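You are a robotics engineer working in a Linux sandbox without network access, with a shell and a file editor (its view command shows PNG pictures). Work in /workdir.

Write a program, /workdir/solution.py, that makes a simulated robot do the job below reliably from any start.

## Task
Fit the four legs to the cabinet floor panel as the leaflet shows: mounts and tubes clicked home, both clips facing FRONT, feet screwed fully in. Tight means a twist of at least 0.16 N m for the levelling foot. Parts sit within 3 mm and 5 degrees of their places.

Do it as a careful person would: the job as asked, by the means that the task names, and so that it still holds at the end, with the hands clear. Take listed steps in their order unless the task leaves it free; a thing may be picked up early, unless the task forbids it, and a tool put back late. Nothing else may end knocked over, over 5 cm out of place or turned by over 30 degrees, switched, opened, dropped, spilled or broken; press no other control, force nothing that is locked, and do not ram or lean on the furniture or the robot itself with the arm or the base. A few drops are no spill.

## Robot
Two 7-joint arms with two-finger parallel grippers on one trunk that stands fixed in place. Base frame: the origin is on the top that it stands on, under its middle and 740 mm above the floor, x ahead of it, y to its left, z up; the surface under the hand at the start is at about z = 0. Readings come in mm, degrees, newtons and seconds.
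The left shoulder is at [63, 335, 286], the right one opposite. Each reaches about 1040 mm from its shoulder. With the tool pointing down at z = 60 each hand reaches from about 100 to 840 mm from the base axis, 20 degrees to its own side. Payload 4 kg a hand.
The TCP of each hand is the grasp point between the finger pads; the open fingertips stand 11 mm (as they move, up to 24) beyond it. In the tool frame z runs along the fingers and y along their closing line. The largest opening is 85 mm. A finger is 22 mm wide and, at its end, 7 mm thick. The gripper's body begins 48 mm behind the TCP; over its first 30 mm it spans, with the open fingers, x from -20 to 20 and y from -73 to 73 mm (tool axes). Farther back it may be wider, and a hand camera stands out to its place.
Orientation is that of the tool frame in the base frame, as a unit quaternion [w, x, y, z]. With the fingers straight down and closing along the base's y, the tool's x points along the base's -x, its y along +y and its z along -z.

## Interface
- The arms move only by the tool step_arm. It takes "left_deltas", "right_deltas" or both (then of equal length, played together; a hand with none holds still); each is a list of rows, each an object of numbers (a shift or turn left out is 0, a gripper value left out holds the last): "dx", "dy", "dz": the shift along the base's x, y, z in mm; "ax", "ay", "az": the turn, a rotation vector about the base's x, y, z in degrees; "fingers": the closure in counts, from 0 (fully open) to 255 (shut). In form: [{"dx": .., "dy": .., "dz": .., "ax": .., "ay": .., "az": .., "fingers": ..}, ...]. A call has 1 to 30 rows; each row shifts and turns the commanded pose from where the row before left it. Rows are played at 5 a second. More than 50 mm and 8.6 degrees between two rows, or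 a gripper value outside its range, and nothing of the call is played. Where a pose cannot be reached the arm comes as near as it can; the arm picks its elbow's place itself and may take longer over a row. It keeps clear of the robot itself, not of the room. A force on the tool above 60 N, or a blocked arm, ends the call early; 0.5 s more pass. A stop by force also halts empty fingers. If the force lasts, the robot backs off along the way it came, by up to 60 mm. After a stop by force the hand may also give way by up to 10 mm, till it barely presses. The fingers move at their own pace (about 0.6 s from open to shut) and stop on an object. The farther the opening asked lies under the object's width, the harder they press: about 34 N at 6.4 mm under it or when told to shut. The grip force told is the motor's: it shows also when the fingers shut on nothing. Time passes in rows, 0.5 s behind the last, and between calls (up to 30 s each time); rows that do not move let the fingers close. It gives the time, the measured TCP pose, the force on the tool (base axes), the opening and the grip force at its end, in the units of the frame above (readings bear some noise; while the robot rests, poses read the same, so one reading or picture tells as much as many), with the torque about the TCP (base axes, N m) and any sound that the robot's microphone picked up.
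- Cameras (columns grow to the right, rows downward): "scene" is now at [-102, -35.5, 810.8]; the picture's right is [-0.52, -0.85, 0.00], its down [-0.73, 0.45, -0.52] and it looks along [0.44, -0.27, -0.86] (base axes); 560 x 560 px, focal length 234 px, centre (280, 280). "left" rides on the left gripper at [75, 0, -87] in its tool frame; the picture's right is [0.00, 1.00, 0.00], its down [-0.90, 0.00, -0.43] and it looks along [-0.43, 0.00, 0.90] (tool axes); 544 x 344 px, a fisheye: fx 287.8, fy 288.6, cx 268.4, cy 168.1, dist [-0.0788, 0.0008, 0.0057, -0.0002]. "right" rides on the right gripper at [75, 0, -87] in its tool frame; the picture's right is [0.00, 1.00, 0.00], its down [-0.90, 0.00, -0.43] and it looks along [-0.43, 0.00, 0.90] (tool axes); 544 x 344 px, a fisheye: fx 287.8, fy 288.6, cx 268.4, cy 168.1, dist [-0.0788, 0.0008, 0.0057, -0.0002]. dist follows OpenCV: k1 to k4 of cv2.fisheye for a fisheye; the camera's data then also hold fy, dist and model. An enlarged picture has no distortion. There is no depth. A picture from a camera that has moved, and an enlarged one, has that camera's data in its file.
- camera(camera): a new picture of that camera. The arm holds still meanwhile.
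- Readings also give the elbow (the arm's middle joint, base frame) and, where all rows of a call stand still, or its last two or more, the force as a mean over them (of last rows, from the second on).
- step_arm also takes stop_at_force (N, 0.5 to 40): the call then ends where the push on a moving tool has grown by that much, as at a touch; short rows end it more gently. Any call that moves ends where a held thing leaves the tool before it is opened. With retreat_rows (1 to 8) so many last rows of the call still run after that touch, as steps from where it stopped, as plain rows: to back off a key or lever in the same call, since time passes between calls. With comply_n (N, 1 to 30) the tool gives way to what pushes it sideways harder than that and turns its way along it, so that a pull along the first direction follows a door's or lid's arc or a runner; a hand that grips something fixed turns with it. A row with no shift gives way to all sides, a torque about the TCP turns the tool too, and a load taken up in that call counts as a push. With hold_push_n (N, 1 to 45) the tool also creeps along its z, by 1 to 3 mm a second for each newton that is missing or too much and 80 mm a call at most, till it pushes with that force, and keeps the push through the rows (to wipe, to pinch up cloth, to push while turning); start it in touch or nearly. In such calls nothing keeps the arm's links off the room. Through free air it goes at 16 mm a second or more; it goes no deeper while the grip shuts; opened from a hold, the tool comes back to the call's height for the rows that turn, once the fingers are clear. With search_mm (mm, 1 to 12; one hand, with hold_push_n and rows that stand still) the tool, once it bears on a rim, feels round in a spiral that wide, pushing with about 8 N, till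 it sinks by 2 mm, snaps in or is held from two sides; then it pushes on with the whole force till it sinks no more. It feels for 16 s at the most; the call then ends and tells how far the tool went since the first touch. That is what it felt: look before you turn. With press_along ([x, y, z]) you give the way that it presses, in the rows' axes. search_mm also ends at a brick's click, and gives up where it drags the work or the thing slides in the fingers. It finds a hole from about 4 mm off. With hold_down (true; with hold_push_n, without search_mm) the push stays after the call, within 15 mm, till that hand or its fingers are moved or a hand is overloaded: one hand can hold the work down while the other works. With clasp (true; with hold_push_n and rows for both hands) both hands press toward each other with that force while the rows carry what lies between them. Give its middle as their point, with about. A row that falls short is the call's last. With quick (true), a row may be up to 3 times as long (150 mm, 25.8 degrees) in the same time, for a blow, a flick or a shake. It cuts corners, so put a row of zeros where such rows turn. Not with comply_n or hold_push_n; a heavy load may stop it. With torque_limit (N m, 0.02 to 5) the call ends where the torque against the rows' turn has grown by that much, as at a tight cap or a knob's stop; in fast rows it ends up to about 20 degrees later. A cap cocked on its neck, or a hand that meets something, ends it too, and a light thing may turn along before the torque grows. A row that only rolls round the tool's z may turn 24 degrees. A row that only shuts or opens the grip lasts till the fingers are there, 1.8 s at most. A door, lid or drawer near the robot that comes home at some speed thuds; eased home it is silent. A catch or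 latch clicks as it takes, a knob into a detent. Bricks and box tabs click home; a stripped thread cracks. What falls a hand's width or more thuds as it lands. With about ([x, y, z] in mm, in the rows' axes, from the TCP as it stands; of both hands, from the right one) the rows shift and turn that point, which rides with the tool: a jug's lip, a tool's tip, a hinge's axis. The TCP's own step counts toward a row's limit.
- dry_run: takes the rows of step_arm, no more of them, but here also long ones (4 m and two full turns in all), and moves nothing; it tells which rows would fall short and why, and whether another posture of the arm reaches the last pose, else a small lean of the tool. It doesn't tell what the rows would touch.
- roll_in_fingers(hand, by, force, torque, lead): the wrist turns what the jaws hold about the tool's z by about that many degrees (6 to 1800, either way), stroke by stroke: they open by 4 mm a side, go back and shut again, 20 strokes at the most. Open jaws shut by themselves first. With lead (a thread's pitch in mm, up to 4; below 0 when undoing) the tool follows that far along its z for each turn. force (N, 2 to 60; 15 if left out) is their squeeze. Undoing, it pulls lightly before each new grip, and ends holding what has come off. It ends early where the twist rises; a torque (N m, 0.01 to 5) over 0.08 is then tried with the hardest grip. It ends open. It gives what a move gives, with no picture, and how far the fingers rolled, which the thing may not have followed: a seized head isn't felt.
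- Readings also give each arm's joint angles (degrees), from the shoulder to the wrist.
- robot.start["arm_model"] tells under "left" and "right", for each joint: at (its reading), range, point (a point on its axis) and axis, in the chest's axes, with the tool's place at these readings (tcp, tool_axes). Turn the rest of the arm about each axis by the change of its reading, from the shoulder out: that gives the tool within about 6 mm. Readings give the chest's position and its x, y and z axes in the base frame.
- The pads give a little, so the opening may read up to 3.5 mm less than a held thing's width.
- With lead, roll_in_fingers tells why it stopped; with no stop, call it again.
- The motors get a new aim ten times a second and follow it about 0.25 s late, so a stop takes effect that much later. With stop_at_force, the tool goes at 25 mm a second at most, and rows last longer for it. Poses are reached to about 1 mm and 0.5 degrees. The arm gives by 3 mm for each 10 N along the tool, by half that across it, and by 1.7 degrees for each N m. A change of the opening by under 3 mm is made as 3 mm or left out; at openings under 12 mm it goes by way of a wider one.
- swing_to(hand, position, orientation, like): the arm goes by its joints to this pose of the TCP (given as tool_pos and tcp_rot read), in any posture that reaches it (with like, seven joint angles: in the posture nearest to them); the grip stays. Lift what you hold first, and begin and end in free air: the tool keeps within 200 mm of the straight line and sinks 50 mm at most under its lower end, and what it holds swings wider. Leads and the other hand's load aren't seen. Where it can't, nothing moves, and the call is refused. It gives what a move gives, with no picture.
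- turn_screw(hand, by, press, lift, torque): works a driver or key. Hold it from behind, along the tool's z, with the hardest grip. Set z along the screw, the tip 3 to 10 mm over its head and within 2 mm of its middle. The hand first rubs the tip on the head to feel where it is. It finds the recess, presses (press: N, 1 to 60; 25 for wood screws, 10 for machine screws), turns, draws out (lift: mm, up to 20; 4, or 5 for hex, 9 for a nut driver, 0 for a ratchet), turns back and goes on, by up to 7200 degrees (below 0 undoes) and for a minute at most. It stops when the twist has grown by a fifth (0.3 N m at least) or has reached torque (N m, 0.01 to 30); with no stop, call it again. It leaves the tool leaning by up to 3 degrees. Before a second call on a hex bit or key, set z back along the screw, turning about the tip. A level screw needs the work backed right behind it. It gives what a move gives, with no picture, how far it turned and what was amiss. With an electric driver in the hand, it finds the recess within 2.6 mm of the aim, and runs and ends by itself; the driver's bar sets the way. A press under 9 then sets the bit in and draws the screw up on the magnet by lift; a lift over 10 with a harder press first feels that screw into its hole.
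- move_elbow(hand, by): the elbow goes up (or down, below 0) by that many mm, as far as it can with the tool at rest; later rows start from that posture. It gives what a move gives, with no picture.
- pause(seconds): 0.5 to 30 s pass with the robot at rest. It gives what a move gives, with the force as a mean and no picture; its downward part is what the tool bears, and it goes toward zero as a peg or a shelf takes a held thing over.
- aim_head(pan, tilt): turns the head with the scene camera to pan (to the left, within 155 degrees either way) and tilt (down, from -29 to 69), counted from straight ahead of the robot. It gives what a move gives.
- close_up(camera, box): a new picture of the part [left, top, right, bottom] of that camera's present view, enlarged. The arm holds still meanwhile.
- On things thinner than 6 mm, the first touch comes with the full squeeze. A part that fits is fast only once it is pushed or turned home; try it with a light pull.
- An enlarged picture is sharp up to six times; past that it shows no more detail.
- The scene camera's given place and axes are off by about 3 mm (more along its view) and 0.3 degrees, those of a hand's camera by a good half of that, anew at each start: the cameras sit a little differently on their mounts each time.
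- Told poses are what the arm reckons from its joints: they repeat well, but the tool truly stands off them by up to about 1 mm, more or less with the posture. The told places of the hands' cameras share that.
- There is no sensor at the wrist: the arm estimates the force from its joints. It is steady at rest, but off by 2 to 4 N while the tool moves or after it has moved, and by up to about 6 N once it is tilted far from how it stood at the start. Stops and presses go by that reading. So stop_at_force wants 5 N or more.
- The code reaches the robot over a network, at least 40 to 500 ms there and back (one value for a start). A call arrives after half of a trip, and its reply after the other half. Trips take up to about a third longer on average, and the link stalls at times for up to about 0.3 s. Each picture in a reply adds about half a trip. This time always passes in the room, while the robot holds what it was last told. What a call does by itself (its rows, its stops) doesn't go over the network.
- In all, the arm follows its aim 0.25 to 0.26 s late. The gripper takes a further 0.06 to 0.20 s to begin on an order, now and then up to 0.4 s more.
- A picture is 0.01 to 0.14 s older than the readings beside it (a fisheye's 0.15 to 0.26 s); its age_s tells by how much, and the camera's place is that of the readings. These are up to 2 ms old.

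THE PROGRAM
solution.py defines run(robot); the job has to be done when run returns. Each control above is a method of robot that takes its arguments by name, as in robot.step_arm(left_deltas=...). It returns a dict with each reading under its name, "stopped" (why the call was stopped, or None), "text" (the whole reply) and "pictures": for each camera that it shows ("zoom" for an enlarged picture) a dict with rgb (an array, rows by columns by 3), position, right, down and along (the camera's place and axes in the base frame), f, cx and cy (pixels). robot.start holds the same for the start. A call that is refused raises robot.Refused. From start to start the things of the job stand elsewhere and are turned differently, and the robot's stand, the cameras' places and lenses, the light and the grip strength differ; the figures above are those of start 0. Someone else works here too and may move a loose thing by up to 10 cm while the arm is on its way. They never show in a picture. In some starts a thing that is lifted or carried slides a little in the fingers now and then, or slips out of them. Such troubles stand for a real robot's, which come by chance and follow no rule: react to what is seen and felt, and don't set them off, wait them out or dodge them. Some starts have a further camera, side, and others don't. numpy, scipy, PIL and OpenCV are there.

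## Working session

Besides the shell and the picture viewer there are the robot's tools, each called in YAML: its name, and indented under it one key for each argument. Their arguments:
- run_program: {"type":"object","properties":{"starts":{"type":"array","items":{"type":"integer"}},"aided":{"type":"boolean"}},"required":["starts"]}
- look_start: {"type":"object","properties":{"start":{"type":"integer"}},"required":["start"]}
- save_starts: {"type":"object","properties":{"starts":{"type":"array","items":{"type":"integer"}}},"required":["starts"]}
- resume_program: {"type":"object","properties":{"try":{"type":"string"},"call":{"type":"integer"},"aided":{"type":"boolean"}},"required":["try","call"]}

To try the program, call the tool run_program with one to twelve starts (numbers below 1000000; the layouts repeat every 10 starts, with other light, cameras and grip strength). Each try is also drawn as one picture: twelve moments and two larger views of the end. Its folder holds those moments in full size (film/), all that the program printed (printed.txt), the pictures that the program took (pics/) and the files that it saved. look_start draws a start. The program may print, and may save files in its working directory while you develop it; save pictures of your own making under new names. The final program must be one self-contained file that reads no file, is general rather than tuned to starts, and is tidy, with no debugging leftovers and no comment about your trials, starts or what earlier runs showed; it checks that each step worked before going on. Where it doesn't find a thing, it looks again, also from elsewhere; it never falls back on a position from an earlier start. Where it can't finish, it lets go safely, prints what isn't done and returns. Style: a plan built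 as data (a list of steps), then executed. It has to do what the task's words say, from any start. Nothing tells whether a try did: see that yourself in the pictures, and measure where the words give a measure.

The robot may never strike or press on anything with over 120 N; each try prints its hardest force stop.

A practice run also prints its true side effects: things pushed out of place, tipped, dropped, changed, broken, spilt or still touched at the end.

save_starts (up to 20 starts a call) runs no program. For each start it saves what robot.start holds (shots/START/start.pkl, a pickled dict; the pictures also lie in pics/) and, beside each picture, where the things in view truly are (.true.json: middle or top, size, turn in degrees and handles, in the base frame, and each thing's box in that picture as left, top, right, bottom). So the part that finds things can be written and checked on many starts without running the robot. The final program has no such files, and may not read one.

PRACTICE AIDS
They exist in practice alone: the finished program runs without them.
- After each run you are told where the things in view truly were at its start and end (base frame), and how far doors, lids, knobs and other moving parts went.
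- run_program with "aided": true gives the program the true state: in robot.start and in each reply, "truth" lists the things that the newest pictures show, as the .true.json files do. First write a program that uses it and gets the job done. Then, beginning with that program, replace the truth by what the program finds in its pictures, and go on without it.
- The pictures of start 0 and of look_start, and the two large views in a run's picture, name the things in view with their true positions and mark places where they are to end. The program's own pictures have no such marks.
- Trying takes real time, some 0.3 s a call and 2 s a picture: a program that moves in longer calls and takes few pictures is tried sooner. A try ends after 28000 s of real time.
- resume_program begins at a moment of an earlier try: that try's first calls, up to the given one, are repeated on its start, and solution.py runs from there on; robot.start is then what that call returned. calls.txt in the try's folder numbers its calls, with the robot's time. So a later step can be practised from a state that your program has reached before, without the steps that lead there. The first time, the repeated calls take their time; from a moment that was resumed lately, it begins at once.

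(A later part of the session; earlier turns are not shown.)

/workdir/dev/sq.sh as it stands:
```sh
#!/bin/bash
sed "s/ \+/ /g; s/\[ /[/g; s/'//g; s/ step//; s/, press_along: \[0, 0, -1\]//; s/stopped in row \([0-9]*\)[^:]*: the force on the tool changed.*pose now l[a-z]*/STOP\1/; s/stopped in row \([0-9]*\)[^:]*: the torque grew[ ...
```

```bash
cd /workdir; grep -n "heard: pop" runs/044_start*/log.txt | cut -c1-250; grep -B14 -A22 "heard: pop" runs/044_start23/log.txt | cut -c1-260 | head -90
```

```text
runs/044_start21/log.txt:1341:2450.8   #1194 step r 30 {'hold_push': 8, 'torque_li': 0.35} [ 296.4 -274.7  147.3    2.1   -0.2   -0.1] F [0.9 1.4 6.6] T [-0.05, 0.15, 0.26] w 51.6 31 J 2 7 -11 135 2 38 -13   heard: pop clip(292,-274,62)-91/0 ount(297
runs/044_start23/log.txt:831:1276.5   #748 step r 12 {'stop_at_f': 12} [ 325.5 -366.9   70.3  -92.5  -11.9   -1. ] F [ 1.4 -2.7 -0.9] T [0.19, 0.24, -0.06] w 69.2 0 J 17 24 15 137 14 22 -108 stopped in row 11 (right hand): the force on the tool chang
runs/044_start23/log.txt:868:1341.0   #785 step r 1  [ 252.1 -127.3  102.7   45.6   29.7   -0.2] F [ 3.7 -0.3  6.3] T [0.28, 0.28, -0.19] w 56.8 0 J 38 36 -11 107 5 66 -7   heard: pop clip(241,-134,62)-89/1 tube(245,-134,74)1/1 foot(245,-135,131)-123
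runs/044_start24/log.txt:271: 534.7   #252 step l 27 {'stop_at_f': 15} [ 196.8 -287.5  122.9    1.5   -0.5    0.1] F [-0.1 -0.7  1.6] T [0.02, 0.06, -0.01] w 42.4 37 J 71 54 -14 56 12 71 -86 stopped in row 14 (left hand): the force on the tool change
runs/044_start27/log.txt:355: 684.4   #327 step r 1  [ 340.6 -246.1   65.9  140.3   53.7   -0.2] F [ 0.2 -3.8  8.1] T [0.11, -0.01, 0.39] w 21.5 33 J 51 53 -24 141 80 70 -18   heard: pop foot(350,-254,42)-79/178
runs/044_start27/log.txt:415: 820.7   #382 step r 1  [ 404.  -223.1  101.7   90.5   34.8   -0.1] F [-1.2  3.5  2.3] T [-0.12, -0.28, 0.28] w 34.0 33 J 30 39 -13 105 36 66 23   heard: pop ount(404,-235,28)-90/1 foot(404,-236,131)-24/1 tube(404,-235,74
1242.3 blobs foot 323,-374/38 618,-593/553 45,-48/inf
1244.5   #735 step r 5  [ 321.8 -375.7  188.4   74.9  -14.9    0.2] F [2.7 1.7 2.1] T [-0.15, 0.45, 0.21] w 85.2 0 J -22 5 5 127 -19 51 115   foot(324,-381,33)-175/51
1249.8   #737 step r 23  [ 324.8 -415.8  184.3  -89.9    0.    -0.2] F [ 1.1 -2.3 -0.9] T [0.27, 0.14, 0.02] w 85.2 0 J 0 5 19 126 -2 48 -68   foot(324,-381,33)-175/51
1249.8 locate foot [ 323.8 -374.8   28. ] -> [ 324.8 -368.2   42.3] lean 50 score 0.82 3s foot(324,-381,33)-175/51
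1249.8 ===== set the front left foot in call 738
1259.4   #739 step r 30  [ 230.6 -145.5  167.2  135.5  -15.1    0.1] F [ 3.9 -0.7  0.2] T [0.28, 0.61, 0.19] w 85.2 0 J 2 9 -29 130 -14 45 113   clip(242,-134,62)-89/0 tube(247,-134,73)1/0 ount(247,-134,28)90/0
1260.2   #740 step r 1  [ 230.5 -145.7  167.1  135.3  -15.2    0.2] F [ 4.  -0.8  0.1] T [0.29, 0.61, 0.17] w 85.2 0 J 2 9 -29 130 -14 45 113   clip(242,-134,62)-89/0 tube(247,-134,73)1/0 ount(247,-134,28)90/0
1265.1   #742 step r 21  [ 230.1 -136.6  169.1  -14.9   -0.    -0.2] F [ 3.  -0.9 -0.4] T [0.26, 0.48, 0.02] w 84.8 0 J 38 6 -11 130 1 44 -65   clip(242,-134,62)-89/0 tube(247,-134,73)1/0 ount(247,-134,28)90/0
1265.1 face_clip yaw 0.5 score 0.95 n 238
1265.1 choose right [ 322.8 -397.5   18.1   89.4   50.4    2.5] grasp [180.  38.   0.] cost 9.7 
1269.0   #744 step r 1  [ 230.2 -136.7  169.   -14.9   -0.    -0.2] F [ 3.1 -1.  -0.4] T [0.28, 0.44, -0.01] w 68.8 0 J 37 6 -11 130 1 44 -65   clip(242,-134,62)-89/0 tube(247,-134,73)1/0 ount(247,-134,28)90/0
1272.4   #745 step r 14  [ 325.5 -364.6  116.2  -92.4  -12.2   -1.5] F [ 2.4 -1.6  0.2] T [0.16, 0.27, 0.03] w 69.2 0 J 18 16 15 133 13 34 -108   foot(324,-381,33)-175/51
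1272.4 sight [ 323.4 -397.9   18.5   89.5   50.4    2.5] d [ 0.6 -0.4  0.4 -0.   0.   0.1] score 0.83 n 179
1273.7   #747 step r 2  [ 325.4 -365.5  106.9  -92.   -12.3   -1.5] F [ 2.4 -2.4  0.9] T [0.31, 0.42, -0.07] w 68.8 0 J 18 17 15 134 14 31 -107   foot(324,-381,33)-175/51
1276.5   #748 step r 12 {'stop_at_f': 12} [ 325.5 -366.9   70.3  -92.5  -11.9   -1. ] F [ 1.4 -2.7 -0.9] T [0.19, 0.24, -0.06] w 69.2 0 J 17 24 15 137 14 22 -108 stopped in row 11 (right hand): the force on the tool changed by as mu  heard: pop foot(324,-381,3
1277.2   #749 step r 1  [ 326.5 -365.2   70.3  -92.1  -12.4   -1.6] F [ 1.5 -4.2 -0.1] T [0.44, 0.21, -0.08] w 69.2 0 J 18 24 16 136 14 23 -109   foot(324,-381,33)-175/51
1279.0   #750 step r 6  [ 325.8 -365.5  129.4  -92.   -12.5   -1.6] F [ 1.7 -1.9 -2.4] T [0.18, 0.12, -0.12] w 69.2 0 J 19 14 16 132 13 37 -107   foot(324,-381,33)-175/51
1280.0   #751 step r 1  [ 325.8 -365.5  129.3  -92.   -12.5   -1.6] F [ 1.8 -2.  -2.2] T [0.21, 0.13, -0.14] w 85.2 0 J 19 14 16 132 13 37 -107   foot(324,-381,33)-175/51
1281.4   #752 step r 4  [ 326.3 -367.9  204.1  -90.1  -15.    -0.3] F [ 1.7 -1.   0.1] T [0.18, 0.2, -0.17] w 84.8 0 J 23 3 15 126 17 53 -108   foot(324,-381,33)-175/51
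1286.9   #754 step r 23  [ 334.9 -329.4  197.7   75.2    0.     0.2] F [ 0.9 -0.7 -1. ] T [0.12, 0.16, 0.13] w 85.2 0 J 5 4 6 124 0 51 76   
1286.9 locate foot [ 325.3 -368.6   42.7] -> [ 325.5 -368.6   42.4] lean 50 score 0.80 3s foot(324,-381,33)-175/51
1286.9 ===== set the front left foot in call 755
1292.5   #756 step r 10  [ 229.9 -145.1  167.1  134.9  -15.     0.2] F [ 4.2 -0.5 -0.1] T [0.21, 0.64, 0.18] w 85.2 0 J 16 8 -14 131 -17 46 117   clip(242,-134,62)-89/0 tube(247,-134,73)1/0 ount(247,-134,28)90/0
1297.5   #758 step r 21  [ 230.7 -137.1  168.8  -14.9   -0.1   -0.1] F [ 3.1 -1.6  1.6] T [0.34, 0.46, -0.01] w 85.2 0 J 46 5 -2 130 0 44 -64   clip(242,-134,62)-89/0 tube(247,-134,73)1/0 ount(247,-134,28)90/0
1297.5 face_clip yaw 0.4 score 0.93 n 241
1297.5 choose right [ 323.1 -397.6   18.    88.8   50.     2.6] grasp [180.  38.   0.] cost 9.3 
1301.3   #760 step r 1  [ 230.8 -137.1  168.8  -14.9   -0.1   -0.1] F [ 3.1 -1.6  1.6] T [0.32, 0.46, -0.02] w 68.8 0 J 46 5 -2 130 0 44 -63   clip(242,-134,62)-89/0 tube(247,-134,73)1/0 ount(247,-134,28)90/0
1304.7   #761 step r 14  [ 326.4 -365.   116.7  -92.9  -12.    -1.6] F [ 1.8 -1.1  0.1] T [0.12, 0.16, -0.07] w 69.2 0 J 27 17 26 133 7 33 -101   foot(324,-381,33)-175/51
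1304.7 sight [ 323.5 -397.3   17.8   89.8   50.     2.6] d [ 0.4  0.3 -0.3 -0.   0.   1. ] score 0.82 n 179
1306.0   #763 step r 2  [ 325.6 -365.2  106.8  -91.9  -11.9   -2.1] F [ 1.7 -1.5  0.6] T [0.19, 0.3, 0.07] w 68.8 0 J 26 18 26 134 6 31 -99   foot(324,-381,33)-175/51
1308.9   #764 step r 12 {'stop_at_f': 12} [ 325.  -365.6   55.5  -91.6  -12.    -1.6] F [ 1.4 -0.7 -0.6] T [-0.04, 0.36, 0.15] w 68.8 0 J 23 28 23 137 3 18 -97   foot(324,-381,33)-175/51
1309.7   #765 step r 1  [ 326.6 -364.8   56.8  -91.6  -12.    -1.5] F [ 0.2 -1.2 -0.6] T [-0.13, 0.21, 0.08] w 68.8 0 J 23 27 23 137 3 19 -97   foot(324,-381,33)-175/51
1310.5   #766 step r 1  [ 325.6 -365.6   55.9  -92.2  -12.3   -1.6] F [ 1.8 -0.5  0.4] T [-0.09, 0.31, -0.06] w 69.2 0 J 24 28 23 137 3 19 -98   foot(324,-381,33)-175/51
1312.0   #767 step r 1  [ 325.6 -365.5   55.9  -92.2  -12.2   -1.9] F [ 1.4 -0.1 -0.2] T [0.04, 0.15, -0.01] w 51.6 39 J 23 28 23 137 3 19 -98   foot(324,-380,33)-175/51
1314.0   #768 step r 7  [ 325.5 -365.4   96.4  -92.3  -12.1   -1.8] F [ 1.3 -0.3 -2.2] T [0.0, 0.18, -0.09] w 51.6 39 J 27 20 26 135 5 29 -99   foot(324,-380,73)-175/51
1314.0 sight_load foot contact [ -0.4   0.1 -14.1 179.5  38.4   0.4] score 0.85 n 183
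1318.6   #770 step r 18  [ 252.2 -140.8  191.5  -44.7   38.1    0.5] F [ 2.9 -0.5  0.4] T [0.15, 0.44, 0.33] w 51.2 38 J 15 19 7 123 -34 67 -29   clip(242,-134,62)-89/0 tube(247,-134,73)1/0 foot(246,-134,164)-124/3 ount(247,-134,28)90/0
1318.6 sight_load foot contact [ -0.3  -0.2 -15.7 179.4  38.3  -3. ] score 0.88 n 181
1318.6 sight [ 246.5 -133.3   28.4    0.7   -0.    -0. ] d [ 0.9  1.   0.4 -0.  -0.   0. ] score 0.87 n 250
1320.6   #773 step r 4  [ 253.5 -140.   172.   -44.9   38.2   -3.1] F [ 1.9 -1.   2. ] T [0.08, 0.15, 0.29] w 51.2 38 J 16 23 7 121 -33 67 -30   clip(242,-134,62)-89/0 tube(247,-134,73)1/0 foot(246,-134,145)-122/0 ount(247,-134,28)90/0
1321.4   #774 step r 1  [ 254.  -138.9  172.3  -45.    38.2   -3.2] F [ 1.9 -1.3  1.7] T [0.24, 0.17, 0.25] w 51.2 37 J 16 23 7 121 -33 66 -30   clip(242,-134,62)-89/0 tube(247,-134,73)1/0 foot(247,-133,145)-122/0 ount(247,-134,28)90/0
1322.2   #775 step r 1  [ 255.2 -139.5  172.1  -44.5   38.4   -2.5] F [ 1.2 -0.8  1.7] T [0.28, -0.04, 0.18] w 51.2 37 J 16 23 7 121 -34 66 -30   clip(242,-134,62)-89/0 tube(247,-134,73)1/0 foot(248,-134,145)-122/0 ount(247,-134,28)90/0
1323.0   #776 step r 1  [ 253.1 -140.2  171.6  -44.9   38.1   -3.2] F [ 2.5 -0.4  0.8] T [0.22, 0.25, 0.25] w 51.2 38 J 16 23 7 121 -33 66 -30   clip(242,-134,62)-89/0 tube(247,-134,73)1/0 foot(246,-134,144)-122/0 ount(247,-134,28)90/0
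1326.0   #777 step r 12 {'stop_at_f': 8} [ 253.9 -139.6  160.4  -44.9   38.1   -3.2] F [2.4 0.3 1.3] T [0.14, 0.26, 0.38] w 51.2 38 J 16 24 6 122 -34 65 -29   clip(242,-134,62)-89/0 tube(247,-134,73)1/0 foot(247,-134,133)-122/0 ount(247,-134,28)90/0
1326.9   #778 step r 1  [ 253.9 -139.6  160.5  -44.9   38.1   -3.2] F [2.5 0.3 1.3] T [0.16, 0.29, 0.4] w 68.8 0 J 16 24 6 122 -34 65 -29   clip(242,-134,62)-89/0 tube(247,-134,73)1/0 foot(247,-134,131)-122/0 ount(247,-134,28)90/0
1328.7   #779 step r 6  [ 253.6 -140.5  219.6  -45.1   38.4   -3.3] F [ 3.1 -1.7 -1.7] T [0.54, 0.48, 0.22] w 68.8 0 J 16 17 7 118 -31 74 -36   clip(242,-134,62)-89/0 tube(247,-134,73)1/0 foot(247,-134,131)-122/0 ount(247,-134,28)90/0
1330.0   #780 step r 1  [ 253.6 -140.4  219.5  -45.1   38.4   -3.3] F [ 3.1 -1.8 -1.7] T [0.55, 0.49, 0.21] w 56.8 0 J 16 17 7 118 -31 74 -36   clip(242,-134,62)-89/0 tube(247,-134,73)1/0 foot(247,-134,131)-122/0 ount(247,-134,28)90/0
1333.4   #781 step r 14  [290.9 -87.  197.   45.6  30.   -0.2] F [ 1.2 -2.1 -1.5] T [0.08, 0.2, -0.14] w 56.8 0 J 38 33 -11 90 4 86 -5   
1338.5   #782 step r 20 {'stop_at_f': 8} [ 253.3 -126.7  103.1   45.9   30.2    0.3] F [ 2.5 -1.4  4.3] T [0.47, 0.18, -0.14] w 56.8 0 J 38 37 -11 106 5 66 -6   clip(242,-134,62)-89/0 tube(247,-134,73)1/0 foot(246,-134,131)-122/0 ount(247,-134,28)90/0
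1339.3   #783 step r 1  [ 253.5 -126.9  102.5   45.9   30.2    0.3] F [ 2.7 -0.6  6. ] T [0.46, 0.14, -0.12] w 56.8 0 J 38 37 -11 106 5 66 -6   clip(242,-134,62)-89/0 tube(247,-134,73)1/0 foot(246,-134,131)-122/0 ount(247,-134,28)90/0
1340.1   #784 step r 1  [ 253.7 -126.7  102.3   45.7   29.7    0. ] F [5.2 1.2 6.7] T [0.31, 0.29, -0.22] w 56.8 0 J 38 37 -11 107 5 66 -7   clip(242,-134,62)-89/0 tube(246,-134,73)1/0 foot(246,-134,131)-122/0 ount(247,-134,28)90/0
1341.0   #785 step r 1  [ 252.1 -127.3  102.7   45.6   29.7   -0.2] F [ 3.7 -0.3  6.3] T [0.28, 0.28, -0.19] w 56.8 0 J 38 36 -11 107 5 66 -7   heard: pop clip(241,-134,62)-89/1 tube(245,-134,74)1/1 foot(245,-135,131)-123/1 ount(246,-134,28)90/1
1342.7   #786 step r 1  [ 251.  -128.7  100.9   45.6   30.    -0.2] F [ 1.9 -1.5  1.6] T [0.12, 0.15, 0.02] w 34.0 39 J 38 37 -11 107 5 65 -7   clip(239,-136,65)-91/4 tube(244,-137,76)0/4 foot(241,-139,133)-123/4 ount(246,-134,31)90/4
1344.2   #787 step r 5 {'hold_push': 12.0} [ 251.3 -128.1  100.5   45.5   30.5   -0.4] F [ 3.5 -2.3 11.6] T [-0.05, 0.4, -0.01] w 34.0 39 J 38 37 -11 107 5 66 -7   clip(240,-136,64)-91/3 tube(244,-136,76)0/4 foot(241,-138,133)-123/4 ount(246,-134,30)90/3
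1345.8   #788 step r 5 {'hold_push': 21.0} [ 251.6 -127.3  100.2   45.4   30.9   -0.5] F [ 3.  -1.6 19.3] T [-0.26, 0.43, -0.03] w 34.0 39 J 38 38 -11 106 5 66 -7   clip(240,-136,64)-91/3 tube(244,-136,75)0/3 foot(242,-138,132)-123/3 ount(246,-134,30)90/3
1347.4   #789 step r 5 {'hold_push': 25.5} [ 251.8 -127.    99.8   45.3   31.3   -0.8] F [ 3.3 -2.4 25. ] T [-0.27, 0.54, -0.05] w 34.0 39 J 39 38 -11 106 5 67 -7   clip(240,-135,64)-91/3 tube(244,-135,75)0/3 foot(242,-137,132)-123/3 ount(246,-134,30)90/3
1349.0   #790 step r 5 {'hold_push': 30.0} [ 252.  -126.7   99.5   45.4   31.5   -0.8] F [ 3.7 -0.7 31.7] T [-0.57, 0.59, -0.06] w 34.0 39 J 39 38 -10 106 5 67 -7   clip(240,-135,63)-91/2 tube(244,-135,75)0/2 foot(242,-136,132)-123/2 ount(246,-134,30)90/2
1350.2   #791 step r 3 {'hold_push': 8} [ 251.6 -128.3  100.5   45.5   30.4   -0.3] F [ 2.7 -1.8  8.3] T [-0.17, 0.5, -0.11] w 34.0 39 J 38 37 -11 107 5 66 -7   clip(240,-136,64)-91/3 tube(244,-136,75)0/3 foot(241,-138,133)-123/3 ount(246,-134,30)90/3
1351.5   #792 step r 1  [ 251.7 -128.3  100.6   45.5   30.6   -0.1] F [ 1.8 -0.8 -1.5] T [0.04, 0.29, -0.13] w 56.4 0 J 38 37 -11 107 5 66 -7   clip(241,-135,64)-91/1 tube(246,-135,75)0/1 foot(245,-136,132)-123/1 ount(246,-134,30)89/1
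1354.5   #793 step r 12  [290.  -88.9 193.5  45.7  29.4   0.2] F [ 0.6 -1.5 -1.1] T [0.08, 0.03, -0.05] w 56.4 0 J 38 33 -11 91 4 85 -5   
1354.5 ===== screw the front left foot tight call 793
1355.5   #794 step r 1  [290.  -89.  193.3  45.7  29.5   0.2] F [ 0.5 -1.6 -1. ] T [0.11, 0.03, -0.07] w 68.4 0 J 38 33 -11 91 4 85 -5   
1357.9   #795 step r 9  [ 246.6 -132.8  199.6    0.6   -0.     0.2] F [ 0.8 -0.6  0.1] T [-0.01, 0.25, 0.09] w 68.4 0 J 40 3 -5 125 0 51 -46   clip(242,-134,63)-91/0 tube(246,-134,74)0/0 foot(246,-134,132)-123/0 ount(246,-134,29)89/0
1357.9 sight [ 246.3 -133.8  109.1    0.7   -0.     0.2] d [-0.1 -0.5  1.1  0.2 -0.   0. ] score 0.94 n 147
1360.0   #797 step r 6  [ 245.6 -133.8  159.    25.9    0.1   -0.4] F [1.  0.7 2.4] T [-0.13, 0.23, 0.23] w 68.4 0 J 39 8 -8 129 2 42 -23   clip(242,-134,63)-91/0 tube(246,-134,74)0/0 foot(246,-134,132)-123/0 ount(246,-134,29)89/0
1360.8   #798 step r 1  [ 246.9 -133.8  160.2   25.9   -0.3   -0.1] F [1.3 0.2 1.5] T [-0.01, 0.2, 0.07] w 68.4 0 J 38 8 -8 129 2 41 -23   clip(242,-134,63)-91/0 tube(246,-134,74)0/0 foot(246,-134,132)-123/0 ount(246,-134,29)89/0
1361.6   #799 step r 1  [ 245.8 -133.2  158.7   25.3   -0.3   -0.1] F [1.8 0.4 2.5] T [0.04, 0.28, 0.02] w 68.4 0 J 39 8 -8 129 2 41 -23   clip(242,-134,63)-91/0 tube(246,-134,74)0/0 foot(246,-134,132)-123/0 ount(246,-134,29)89/0
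1362.4   #800 step r 1  [ 246.3 -134.5  159.9   25.8    0.4   -0.1] F [2.8 0.3 1.4] T [-0.04, 0.43, 0.0] w 68.4 0 J 38 8 -8 129 1 42 -22   clip(242,-134,63)-91/0 tube(246,-134,74)0/0 foot(246,-134,132)-123/0 ount(246,-134,29)89/0
1363.4   #801 step r 1  [ 246.3 -134.4  160.    25.8    0.4   -0.1] F [2.8 0.7 2. ] T [-0.13, 0.45, 0.04] w 51.6 18 J 38 8 -8 129 1 42 -22   clip(242,-135,63)-91/0 tube(247,-134,74)0/0 foot(247,-135,132)-123/0 ount(246,-134,29)89/0
1365.6   #802 step r 8 {'hold_push': 8, 'torque_li': 0.4} [ 246.6 -134.1  159.1  -24.2    0.2   -0.4] F [ 0.5 -1.9  8.5] T [0.09, 0.51, -0.04] w 51.6 18 J 44 8 -1 129 0 42 -70   clip(242,-135,63)-91/0 tube(247,-134,74)0/0 foot(247,-134,131)-174/0 ount(247,-134
1367.0   #803 step r 1  [ 246.5 -134.3  159.2  -24.2    0.2   -0.3] F [ 1.7 -1.7  0.6] T [0.26, 0.31, -0.1] w 61.6 0 J 44 8 -1 129 0 42 -70   clip(242,-135,63)-91/0 tube(246,-134,74)0/0 foot(246,-134,131)-173/0 ount(246,-134,29)89/0
1369.4   #804 step r 9  [ 246.4 -133.9  156.5   25.8    0.1    0.1] F [1.3 0.5 2. ] T [-0.08, 0.19, -0.04] w 61.6 0 J 37 9 -9 129 2 41 -22   clip(242,-135,63)-91/0 tube(246,-134,74)0/0 foot(246,-134,131)-173/0 ount(246,-134,29)89/0
1369.4 stroke (False, False) turned 50 (np.float64(25.0), np.int64(0), False) 
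1370.2   #805 step r 1  [ 246.  -133.9  157.5   25.7    0.1    0.1] F [1.3 0.2 1.7] T [-0.06, 0.13, -0.04] w 61.6 0 J 37 8 -9 129 1 41 -22   clip(242,-135,63)-91/0 tube(246,-134,74)0/0 foot(246,-134,131)-173/0 ount(246,-134,29)89/0
```

```bash
cd /workdir; sed -n 1325,1362p runs/044_start21/log.txt | dev/sq.sh 200; echo; sed -n 345,356p runs/044_start27/log.txt | dev/sq.sh 200; sed -n 408,425p runs/044_start27/log.txt | dev/sq.sh 200
```

```text
2407.9 #1180 paus r 0 {seconds: 1.0} [296.1 -274.9 148.4 25.1 -0.2 0.2] F [1.6 0.1 1.3] T [-0.08, 0.27, 0.04] w 61.6 0 J -1 6 -14 134 2 38 9 clip(291,-274,62)-90/0 ount(296,-274,28)-90/0 tube(296,-274
2409.9 #1181 r 1 [296. -274.6 148.6 25.2 -0.2 0.2] F [1.8 0.2 1.4] T [-0.07, 0.27, 0.04] w 51.6 31 J -1 6 -14 134 2 38 9 clip(291,-274,62)-90/0 ount(296,-274,28)-90/0 tube(297,-274,73)90/0 foot(297,-2
2418.4 #1182 r 30 {hold_push: 8, torque_li: 0.35} [296.3 -274.1 148.3 2.2 -0.3 0.1] F [-2.4 -0.4 7. ] T [-0.05, -0.01, 0.09] w 51.6 31 J 2 6 -11 135 2 38 -13 clip(291,-274,62)-90/0 ount(297,-274,28)-9
2420.2 #1183 r 1 [296.3 -274. 148.3 2.2 -0.3 0.1] F [-1.1 0.9 1.3] T [-0.09, -0.04, 0.06] w 61.6 0 J 2 6 -11 135 2 38 -13 clip(291,-274,62)-90/0 ount(296,-274,28)-90/0 tube(296,-274,73)90/0 foot(296,-
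2422.1 #1184 r 5 [296.9 -275.1 145.7 25. 0.1 0.1] F [-0.6 -1. 1.1] T [0.05, -0.12, 0.2] w 61.6 0 J 0 7 -14 134 3 38 8 clip(291,-274,62)-90/0 ount(296,-274,28)-90/0 tube(296,-274,73)90/0 foot(296,-274,
2422.1 stroke (False, False) turned 1021 (np.float64(25.0), np.int64(0), True) 
2423.1 #1185 r 1 [296.5 -275. 148. 24.8 0.1 0.1] F [-0.7 -0.4 1.7] T [0.0, -0.08, 0.15] w 61.6 0 J 0 7 -14 134 2 38 8 clip(291,-274,62)-90/0 ount(296,-274,28)-90/0 tube(296,-274,73)90/0 foot(296,-274,
2425.0 #1186 paus r 0 {seconds: 1.0} [296.5 -274.9 147.9 24.8 0.1 0.1] F [-0.7 -0.7 1.9] T [0.03, -0.09, 0.15] w 61.6 0 J 0 7 -14 134 2 38 8 clip(291,-274,62)-90/0 ount(296,-274,28)-90/0 tube(296,-274
2426.7 #1187 r 1 [296.3 -274.5 148.1 24.8 -0. 0.1] F [-1.8 2.4 2. ] T [-0.12, 0.1, 0.15] w 51.6 31 J 0 7 -14 134 2 38 8 clip(291,-274,62)-90/0 ount(296,-274,28)-90/0 tube(297,-274,73)90/0 foot(297,-27
2433.5 #1188 r 30 {hold_push: 8, torque_li: 0.35} [296.3 -274.2 147.7 2.2 -0. 0.1] F [-3.1 -0.3 6.5] T [-0.1, -0.17, 0.19] w 51.6 32 J 2 7 -11 134 2 38 -13 clip(291,-274,62)-90/0 ount(297,-274,28)-90/
2435.2 #1189 r 1 [296.3 -274.2 147.8 2.2 -0. 0.1] F [-1.7 0.4 0.7] T [-0.14, -0.34, 0.15] w 61.2 0 J 2 7 -11 134 2 38 -13 clip(291,-274,62)-90/0 ount(296,-274,28)-90/0 tube(296,-274,73)90/0 foot(296,-
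2437.0 #1190 r 5 [297.4 -274.8 144.6 24.8 0. -0.2] F [-1.3 0.5 2.2] T [-0.06, -0.22, 0.21] w 61.2 0 J 0 7 -14 135 3 37 7 clip(291,-274,62)-90/0 ount(296,-274,28)-90/0 tube(296,-274,73)90/0 foot(296,-2
2437.0 stroke (False, False) turned 1043 (np.float64(25.0), np.int64(0), True) 
2438.1 #1191 r 1 [296.2 -274.7 147.3 24.8 0. -0.2] F [1.6 0. 1.7] T [0.1, 0.18, 0.16] w 61.2 0 J 0 7 -14 134 3 38 8 clip(291,-274,62)-90/0 ount(296,-274,28)-90/0 tube(296,-274,73)90/0 foot(296,-274,11
2439.9 #1192 paus r 0 {seconds: 1.0} [296.2 -274.6 147.2 24.8 0. -0.2] F [1.6 0.1 1.9] T [0.08, 0.16, 0.15] w 61.2 0 J 0 7 -14 134 3 38 8 clip(291,-274,62)-90/0 ount(296,-274,28)-90/0 tube(296,-274,73
2441.6 #1193 r 1 [296.1 -274.3 147.4 24.7 0. -0.2] F [0.8 0.4 1.7] T [0.08, 0.01, 0.08] w 51.6 31 J 0 7 -14 134 3 38 7 clip(291,-274,62)-90/0 ount(296,-274,28)-90/0 tube(297,-274,73)90/0 foot(297,-274
2450.8 #1194 r 30 {hold_push: 8, torque_li: 0.35} [296.4 -274.7 147.3 2.1 -0.2 -0.1] F [0.9 1.4 6.6] T [-0.05, 0.15, 0.26] w 51.6 31 J 2 7 -11 135 2 38 -13 heard: pop clip(292,-274,62)-91/0 ount(297,-
2452.9 #1195 r 1 [296.4 -274.6 147.2 2.1 -0.2 -0.2] F [0.6 0.9 2.1] T [-0.08, 0.01, 0.11] w 61.2 0 J 2 7 -11 135 2 38 -14 heard: snap clip(292,-274,62)-91/0 ount(297,-274,28)-90/0 tube(297,-274,73)88/
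2454.8 #1196 r 5 [296.4 -274.4 145.3 24.6 0.2 -0.1] F [0.7 -0.4 1.3] T [0.08, 0.08, 0.21] w 61.2 0 J 0 7 -14 134 3 38 7 clip(292,-274,62)-91/0 ount(297,-274,28)-90/0 tube(297,-274,73)88/0 foot(297,-27
2454.8 stroke (False, False) turned 1066 (np.float64(25.0), np.int64(0), True) 
2455.8 #1197 r 1 [296.2 -274.6 146.9 25. -0. 0.2] F [1.3 -0.2 2.8] T [0.09, 0.17, 0.03] w 61.2 0 J 0 7 -14 134 2 38 9 clip(292,-274,62)-91/0 ount(297,-274,28)-90/0 tube(297,-274,73)88/0 foot(297,-274,
2457.6 #1198 paus r 0 {seconds: 1.0} [296.3 -274.5 146.9 25. -0. 0.2] F [1.3 -0.7 2.6] T [0.16, 0.18, 0.03] w 61.2 0 J 0 7 -14 134 2 38 9 clip(292,-274,62)-91/0 ount(297,-274,28)-90/0 tube(297,-274,73
2459.6 #1199 r 1 [296.4 -274.7 147.1 25. -0. 0.2] F [1.8 0. 3.3] T [0.03, 0.29, 0.03] w 51.2 31 J 0 7 -14 134 2 38 9 clip(292,-274,62)-91/0 ount(297,-274,28)-90/0 tube(297,-274,73)88/0 foot(297,-274,1
2462.7 #1200 r 30 {hold_push: 8, torque_li: 0.35} [296.4 -274.6 147.1 19.8 -0. 0.2] F [0.2 0.2 0.6] T [-0.03, 0.05, 0.26] w 51.2 31 J 0 7 -13 134 2 38 4 TSTOP8 clip(292,-274,62)-91/0 ount(297,-274,28)
2464.5 #1201 paus r 0 {seconds: 1.0} [296.5 -274.6 147.1 19.8 -0. 0.2] F [-0.1 0.7 1. ] T [-0.06, 0.05, 0.25] w 51.2 32 J 0 7 -13 134 2 38 4 clip(292,-274,62)-91/0 ount(297,-274,28)-90/0 tube(297,-274
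2465.8 #1202 r 2 {hold_push: 8} [296.6 -274.6 147. 19.7 -0. 0.2] F [-1.4 0. 9.4] T [-0.05, 0.15, 0.38] w 51.2 31 J 0 7 -13 134 2 38 4 clip(292,-274,62)-91/0 ount(297,-274,28)-90/0 tube(297,-274,73)88/
2467.7 #1203 paus r 0 {seconds: 1.0} [296.6 -274.6 147. 19.6 -0.1 0.3] F [-1.4 0.2 9.3] T [-0.08, 0.15, 0.37] w 51.2 31 J 0 7 -13 134 2 38 4 clip(292,-274,62)-91/0 ount(297,-274,28)-90/0 tube(297,-274
2468.9 #1204 r 2 {hold_push: 8} [296.6 -274.6 147. 19.1 -0.1 0.3] F [-1.8 0.1 6.5] T [-0.06, -0.01, 0.37] w 51.2 31 J 0 7 -13 134 2 38 3 clip(292,-274,62)-91/0 ount(297,-274,28)-90/0 tube(297,-274,73)
2470.7 #1205 paus r 0 {seconds: 1.0} [296.6 -274.6 147. 19.1 -0.1 0.3] F [-1.9 0. 6.4] T [-0.04, -0.02, 0.38] w 51.2 32 J 0 7 -13 134 2 38 3 clip(292,-274,62)-91/0 ount(297,-274,28)-90/0 tube(297,-274
2471.9 #1206 r 2 {hold_push: 8} [296.6 -274.6 147. 18.4 -0.1 0.3] F [-2.4 -0.6 6.4] T [0.0, -0.11, 0.39] w 51.2 31 J 0 7 -13 134 2 38 3 clip(292,-274,62)-91/0 ount(297,-274,28)-90/0 tube(297,-274,73)8
2473.8 #1207 paus r 0 {seconds: 1.0} [296.6 -274.6 147. 18.4 -0.1 0.3] F [-2.4 -0.6 6.4] T [0.0, -0.1, 0.38] w 51.2 32 J 0 7 -13 134 2 38 3 clip(292,-274,62)-91/0 ount(297,-274,28)-90/0 tube(297,-274,
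2475.0 #1208 r 2 {hold_push: 8} [296.6 -274.6 147. 18.3 -0.1 0.3] F [-3.1 -0.9 9.3] T [0.0, -0.1, 0.4] w 51.2 31 J 0 7 -13 134 2 38 3 clip(292,-274,62)-91/0 ount(297,-274,28)-90/0 tube(297,-274,73)88/
2476.8 #1209 paus r 0 {seconds: 1.0} [296.6 -274.6 147. 18.3 -0.1 0.3] F [-2.9 -0.9 9.2] T [0.01, -0.09, 0.39] w 51.2 31 J 0 7 -13 134 2 38 3 clip(292,-274,62)-91/0 ount(297,-274,28)-90/0 tube(297,-27
2478.2 #1210 r 2 {hold_push: 8} [296.6 -274.6 147. 17.7 -0.1 0.5] F [-1.8 -0.7 9.4] T [-0.04, 0.08, 0.49] w 51.2 31 J 0 7 -13 134 2 38 2 clip(292,-274,62)-91/0 ount(297,-274,28)-90/0 tube(297,-274,73)
2480.1 #1211 paus r 0 {seconds: 1.0} [296.6 -274.6 147. 17.7 -0.1 0.5] F [-1.7 -0.8 9.4] T [-0.04, 0.1, 0.48] w 51.2 32 J 0 7 -13 134 2 38 2 clip(292,-274,62)-91/0 ount(297,-274,28)-90/0 tube(297,-274
2481.3 #1212 r 2 {hold_push: 8} [296.6 -274.6 146.9 17.2 -0.1 0.3] F [-1.6 -0.2 8.6] T [-0.08, 0.11, 0.4] w 51.2 31 J 0 7 -13 134 2 38 2 clip(292,-274,62)-91/0 ount(297,-274,28)-90/0 tube(297,-274,73)
2483.2 #1213 paus r 0 {seconds: 1.0} [296.6 -274.6 146.9 17.1 -0.1 0.3] F [-1.8 -0.5 8.3] T [-0.03, 0.09, 0.39] w 51.2 31 J 0 7 -13 134 2 38 2 clip(292,-274,62)-91/0 ount(297,-274,28)-90/0 tube(297,-2
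2484.4 #1214 r 2 {hold_push: 8} [296.6 -274.6 146.9 16.6 -0. 0.3] F [-2.3 -0.4 5.5] T [0.0, -0.07, 0.38] w 51.2 31 J 0 7 -13 134 1 38 1 clip(292,-274,62)-91/0 ount(297,-274,28)-90/0 tube(297,-274,73)8

 662.2 choose right [354.2 -256.2 63.3 139.3 -0.1 -179.4] grasp [-165. 30. 0.] cost 722.1 
 662.2 TURN_OVER 
 673.3 #319 r 1 [342.9 -216.5 182.1 105.1 0.1 0.2] F [-0.2 -0.1 0.1] T [-0.12, 0.06, 0.08] w 45.1 0 J -14 14 -42 120 12 49 69 foot(354,-256,41)-79/180
 676.0 #320 r 10 [346.2 -244.7 125.7 124.5 52.4 0.7] F [-1.7 0. -0.2] T [-0.08, -0.22, 0.17] w 45.1 0 J 42 41 -27 128 60 74 3 foot(354,-256,41)-79/180
 676.0 sight [353.6 -256.2 63.6 155.9 -0.1 -179.4] d [-0.6 0. 0.4 0. -0. 16.6] s 0.81 n 119
 677.8 #322 r 4 [341.7 -246.5 115. 142.4 52.7 1.6] F [-1.9 -1.6 1.7] T [0.15, -0.09, 0.31] w 45.1 0 J 48 42 -28 141 73 70 -5 foot(354,-256,41)-79/180
 680.6 #323 r 11 {stop_at_f: 12} [345. -248.5 67.3 142.4 52. 1.5] F [3. -2. 4.5] T [-0.02, 0.38, 0.34] w 45.1 0 J 49 52 -24 141 81 68 -15 foot(354,-256,41)-79/180
 681.4 #324 r 1 [343.7 -248.9 66.8 142.4 52.1 1.8] F [4.8 -4.1 6.3] T [0.08, 0.51, 0.5] w 45.1 0 J 49 52 -24 141 81 68 -15 foot(353,-256,41)-78/180
 682.3 #325 r 1 [343.4 -247.9 66.5 142.2 52. 1.1] F [8.1 -3.6 8.7] T [0.16, 0.96, 0.11] w 45.1 0 J 49 52 -24 141 82 68 -16 foot(352,-256,41)-78/180
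 683.1 #326 r 1 [342.8 -248.3 66.5 142.1 52.1 1.5] F [8.2 -7.7 10.2] T [0.49, 1.18, 0.57] w 45.1 0 J 49 52 -24 141 81 69 -15 foot(352,-256,41)-78/180
 684.4 #327 r 1 [340.6 -246.1 65.9 140.3 53.7 -0.2] F [0.2 -3.8 8.1] T [0.11, -0.01, 0.39] w 21.5 33 J 51 53 -24 141 80 70 -18 heard: pop foot(350,-254,42)-79/178
 686.6 #328 r 7 [339.8 -245.4 103.8 140.3 53.6 -0.3] F [-2.4 -0.8 -1.8] T [-0.14, -0.3, 0.04] w 21.5 33 J 50 45 -27 141 75 70 -10 foot(350,-254,80)-79/178
 803.4 #375 r 12 {stop_at_f: 8} [399.5 -229.2 161. -45.1 -22.8 -0.2] F [-1.7 -0.7 1.1] T [-0.05, -0.26, 0.08] w 51.4 33 J 31 16 -4 124 37 42 -110 ount(404,-234,28)-90/0 foot(404,-234,133)-23/1 tube(40
 804.4 #376 r 1 [399.5 -229.2 161. -45.1 -22.8 -0.2] F [-1.6 -0.6 1.5] T [-0.06, -0.27, 0.09] w 68.1 0 J 31 16 -4 124 37 42 -110 ount(404,-234,28)-90/0 foot(404,-234,131)-23/0 tube(404,-234,73)0/0
 806.2 #377 r 6 [399.7 -228.6 221.2 -45.1 -22.8 -0.2] F [-0.8 -1. 0.9] T [-0.07, -0.06, 0.01] w 68.1 0 J 30 9 -6 118 30 52 -100 ount(404,-234,28)-90/0 foot(404,-234,131)-23/0 tube(404,-234,73)0/0
 807.4 #378 r 1 [399.7 -228.6 221. -45.1 -22.8 -0.2] F [-0.8 -1. 0.9] T [-0.08, -0.06, 0.01] w 56.2 0 J 30 9 -6 118 30 52 -100 ount(404,-234,28)-90/0 foot(404,-234,131)-23/0 tube(404,-234,73)0/0
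 812.2 #379 r 21 [404.5 -160.8 191. 89.9 35.1 -0. ] F [-1. -1.1 0.9] T [0.0, -0.11, 0.16] w 56.2 0 J 24 39 -34 91 38 89 19 
 813.8 #380 move r 0 {hand: right, by: 20.11} [404.1 -160.8 190.4 89.9 35.1 -0.1] F [-0.2 0. 0.3] T [-0.28, 0.06, 0.13] w 55.9 0 J 34 35 -16 92 31 84 27 
 819.0 #381 r 20 {stop_at_f: 8} [404.1 -223.8 100.9 90.3 35.1 0.3] F [-2.4 0.6 0.5] T [-0.24, -0.18, 0.35] w 55.9 0 J 30 40 -13 105 36 66 23 ount(404,-234,28)-90/0 foot(404,-234,131)-23/0 tube(404,-23
 820.7 #382 r 1 [404. -223.1 101.7 90.5 34.8 -0.1] F [-1.2 3.5 2.3] T [-0.12, -0.28, 0.28] w 34.0 33 J 30 39 -13 105 36 66 23 heard: pop ount(404,-235,28)-90/1 foot(404,-236,131)-24/1 tube(404,-235,74
 822.4 #383 r 5 {hold_push: 12.0} [404.2 -222.4 101.2 90.5 35.3 0.1] F [-3.6 3.8 11.2] T [-0.16, -0.27, 0.34] w 34.0 33 J 31 40 -12 105 36 66 23 ount(404,-235,28)-90/0 foot(404,-235,130)-25/0 tube(404
 824.0 #384 r 5 {hold_push: 21.0} [404.2 -222.3 101.1 90.3 35.3 0. ] F [-5.1 3.1 20.8] T [-0.15, -0.2, 0.35] w 34.0 33 J 31 40 -12 105 36 66 23 ount(404,-235,28)-90/0 foot(404,-235,130)-25/0 tube(404,
 825.7 #385 r 5 {hold_push: 25.5} [404.2 -222.1 101.1 90.5 35.4 0.2] F [-6.5 2.7 27. ] T [-0.26, -0.2, 0.32] w 34.0 33 J 31 40 -12 105 36 67 23 heard: snap ount(404,-234,28)-90/0 foot(404,-234,131)-25
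 827.3 #386 r 5 {hold_push: 30.0} [404.2 -222. 101.1 90.4 35.5 0.1] F [-6.8 2.6 29.4] T [-0.29, -0.18, 0.32] w 34.0 33 J 31 40 -12 105 36 67 23 ount(404,-234,28)-90/0 foot(404,-234,131)-25/0 tube(404,
 828.5 #387 r 3 {hold_push: 8} [404.1 -222.2 101.2 90.4 35.3 0.1] F [-3.7 3.6 8. ] T [-0.29, -0.38, 0.3] w 34.0 33 J 31 40 -12 105 36 66 23 ount(404,-234,28)-90/0 foot(404,-235,131)-25/0 tube(404,-234
 830.2 #388 r 1 [404.1 -222.2 101.2 90.3 35.3 -0. ] F [-0.6 -0.8 -0.1] T [-0.09, -0.12, 0.14] w 57.0 0 J 31 40 -12 105 36 67 23 ount(404,-234,28)-90/0 foot(404,-234,131)-25/0 tube(404,-234,73)0/0
 833.2 #389 r 12 [403.7 -162.3 188.5 90.3 34.6 0. ] F [-0.2 0.8 0.2] T [-0.26, 0.16, 0.11] w 57.0 0 J 34 35 -15 93 30 83 28 
 833.2 ===== screw the back left foot tight call 389
 834.3 #390 r 1 [403.8 -162.3 188.3 89.8 34.6 -0.1] F [-0.4 0. -1. ] T [-0.33, 0.07, 0.09] w 68.8 0 J 34 35 -15 92 30 83 27 
 837.9 #391 r 15 [404.4 -234.4 200. 0.3 -0.1 0.1] F [-0.2 -1.3 -0.2] T [-0.15, 0.1, 0.02] w 68.8 0 J 14 14 0 111 0 53 -15 ount(404,-234,28)-90/0 foot(404,-234,131)-25/0 tube(404,-234,73)0/0
```

```bash
cd /workdir; cat dev/x_e5.py; for s in 20 21 23 24 25 27 29; do echo == $s; tail -n 12 runs/044_start$s/printed.txt | cut -c1-160; done; grep -c . runs/044_start23/calls.txt
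```

```text
def setup(robot,panel,kinds,leaflet):
    job=_resume(robot); job.world.set_panel(frame(panel)); job.world.leaflet=frame(leaflet)
    for n,k in zip(SITES,kinds): job.world.sites[n].kinds=[dict(m=MOUNT,t=TUBE,c=CLIP,f=FOOT)[x] for x in k]
    for a in job.arms: a.calibrated=True
    job.world.missing=lambda k:0
    job.link.latches=job.world.latches
    return job
def mend(job,site):
    for _ in range(3):
        try: job.relatch(site); return True
        except Trouble as e: _print(e)
    return False
== 20
> mount lift [200. -94.  71.]
click the front right mount home: the mount slipped out of the fingers
> tube way [ 345. -486.  201.]
click the back left tube home: the tube slipped out of the fingers
click the back left tube home: the tube cannot be reached
click the front right tube home: the tube cannot be reached
Not done: click the front right tube home; slide t
sim 464 real 319 calls 212 sssstsss
== 21
> tube way [ 274. -296.  160.]
click the front right tube home: the tube slipped out of the fingers
click the front right tube home: the tube had to be laid down another way
> clip way [391.  30. 117.]
slide the front left clip on: the clip slipped out of the fingers
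> clip err -25
> foot way [ 381. -343.  138.]
set the back right foot in: the foot slipped out of the fingers
set the front right foot in: the clip had to be turned to FRONT
set the front right foot in: the foot was not where it had been seen
All four legs are fitted.
sim 2610 real 1408 calls 1292 ssssssstsps
== 23
click the front right mount home: the mount slipped out of the fingers
> tube lift [ 438. -443.  125.]
click the back left tube home: the tube slipped out of the fingers
> clip err -25
> clip way [ 332. -247.  160.]
slide the front right clip on: the clip slipped out of the fingers
> foot way [ 333. -338.  155.]
set the front left foot in: the foot slipped out of the fingers
set the front left foot in: the fingers missed the foot
set the front right foot in: the clip had to be turned to FRONT
All four legs are fitted.
sim 2028 real 1180 calls 1202 sssssssspp
== 24
> mount way [ 354. -277.  116.]
click the back left mount home: the mount slipped out of the fingers
> tube way [ 175. -578.  204.]
click the front right tube home: the tube slipped out of the fingers
slide the front left clip on: the clip did not go home
> clip err -8
> clip way [ 280. -447.  250.]
slide the front right clip on: the clip slipped out of the fingers
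slide the front right clip on: the clip had to be laid down another way
slide the front right clip on: swing_to was refused: it found no way there; nothing moved
Not done: slide the front right clip on; set the b
sim 840 real 485 calls 371 sssssssspst
== 25
click the front right tube home: the tube had to be laid down another way
click the front right tube home: swing_to was refused: it found no way there; nothing moved
> clip lift [458.  70.  69.]
slide the front left clip on: the clip slipped out of the fingers
> clip err -25
> foot lift [  74. -465.   70.]
set the back right foot in: the foot slipped out of the fingers
set the front left foot in: the foot slipped out of the fingers
set the front right foot in: the clip had to be turned to FRONT
set the front right foot in: no foot was found
Not done: set the front right foot in; screw the f
sim 6850 real 3974 calls 2748 ssssssstst
== 27
click the front left mount home: the mount slipped out of the fingers
> tube way [ 212. -545.  181.]
click the front right tube home: the tube slipped out of the fingers
> clip way [ 255. -232.  198.]
slide the front left clip on: the clip slipped out of the fingers
> clip err -8
> foot way [ 398. -240.  212.]
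set the back left foot in: the foot slipped out of the fingers
set the back left foot in: the foot had to be laid down another way
set the front right foot in: the clip had to be turned to FRONT
All four legs are fitted.
sim 2233 real 1307 calls 1245 ssssssssttpps
== 29
click the back right mount home: the mount slipped out of the fingers
> tube way [ 234. -362.  159.]
click the front left tube home: the tube slipped out of the fingers
slide the front right clip on: the fingers missed the clip
> clip err -8
> foot way [ 340. -365.  192.]
set the back left foot in: the foot slipped out of the fingers
set the back left foot in: the fingers missed the foot
set the back left foot in: the foot had to be laid down another way
set the front right foot in: the clip had to be turned to FRONT
All four legs are fitted.
sim 1930 real 1152 calls 1134 ssssssss
1202
```

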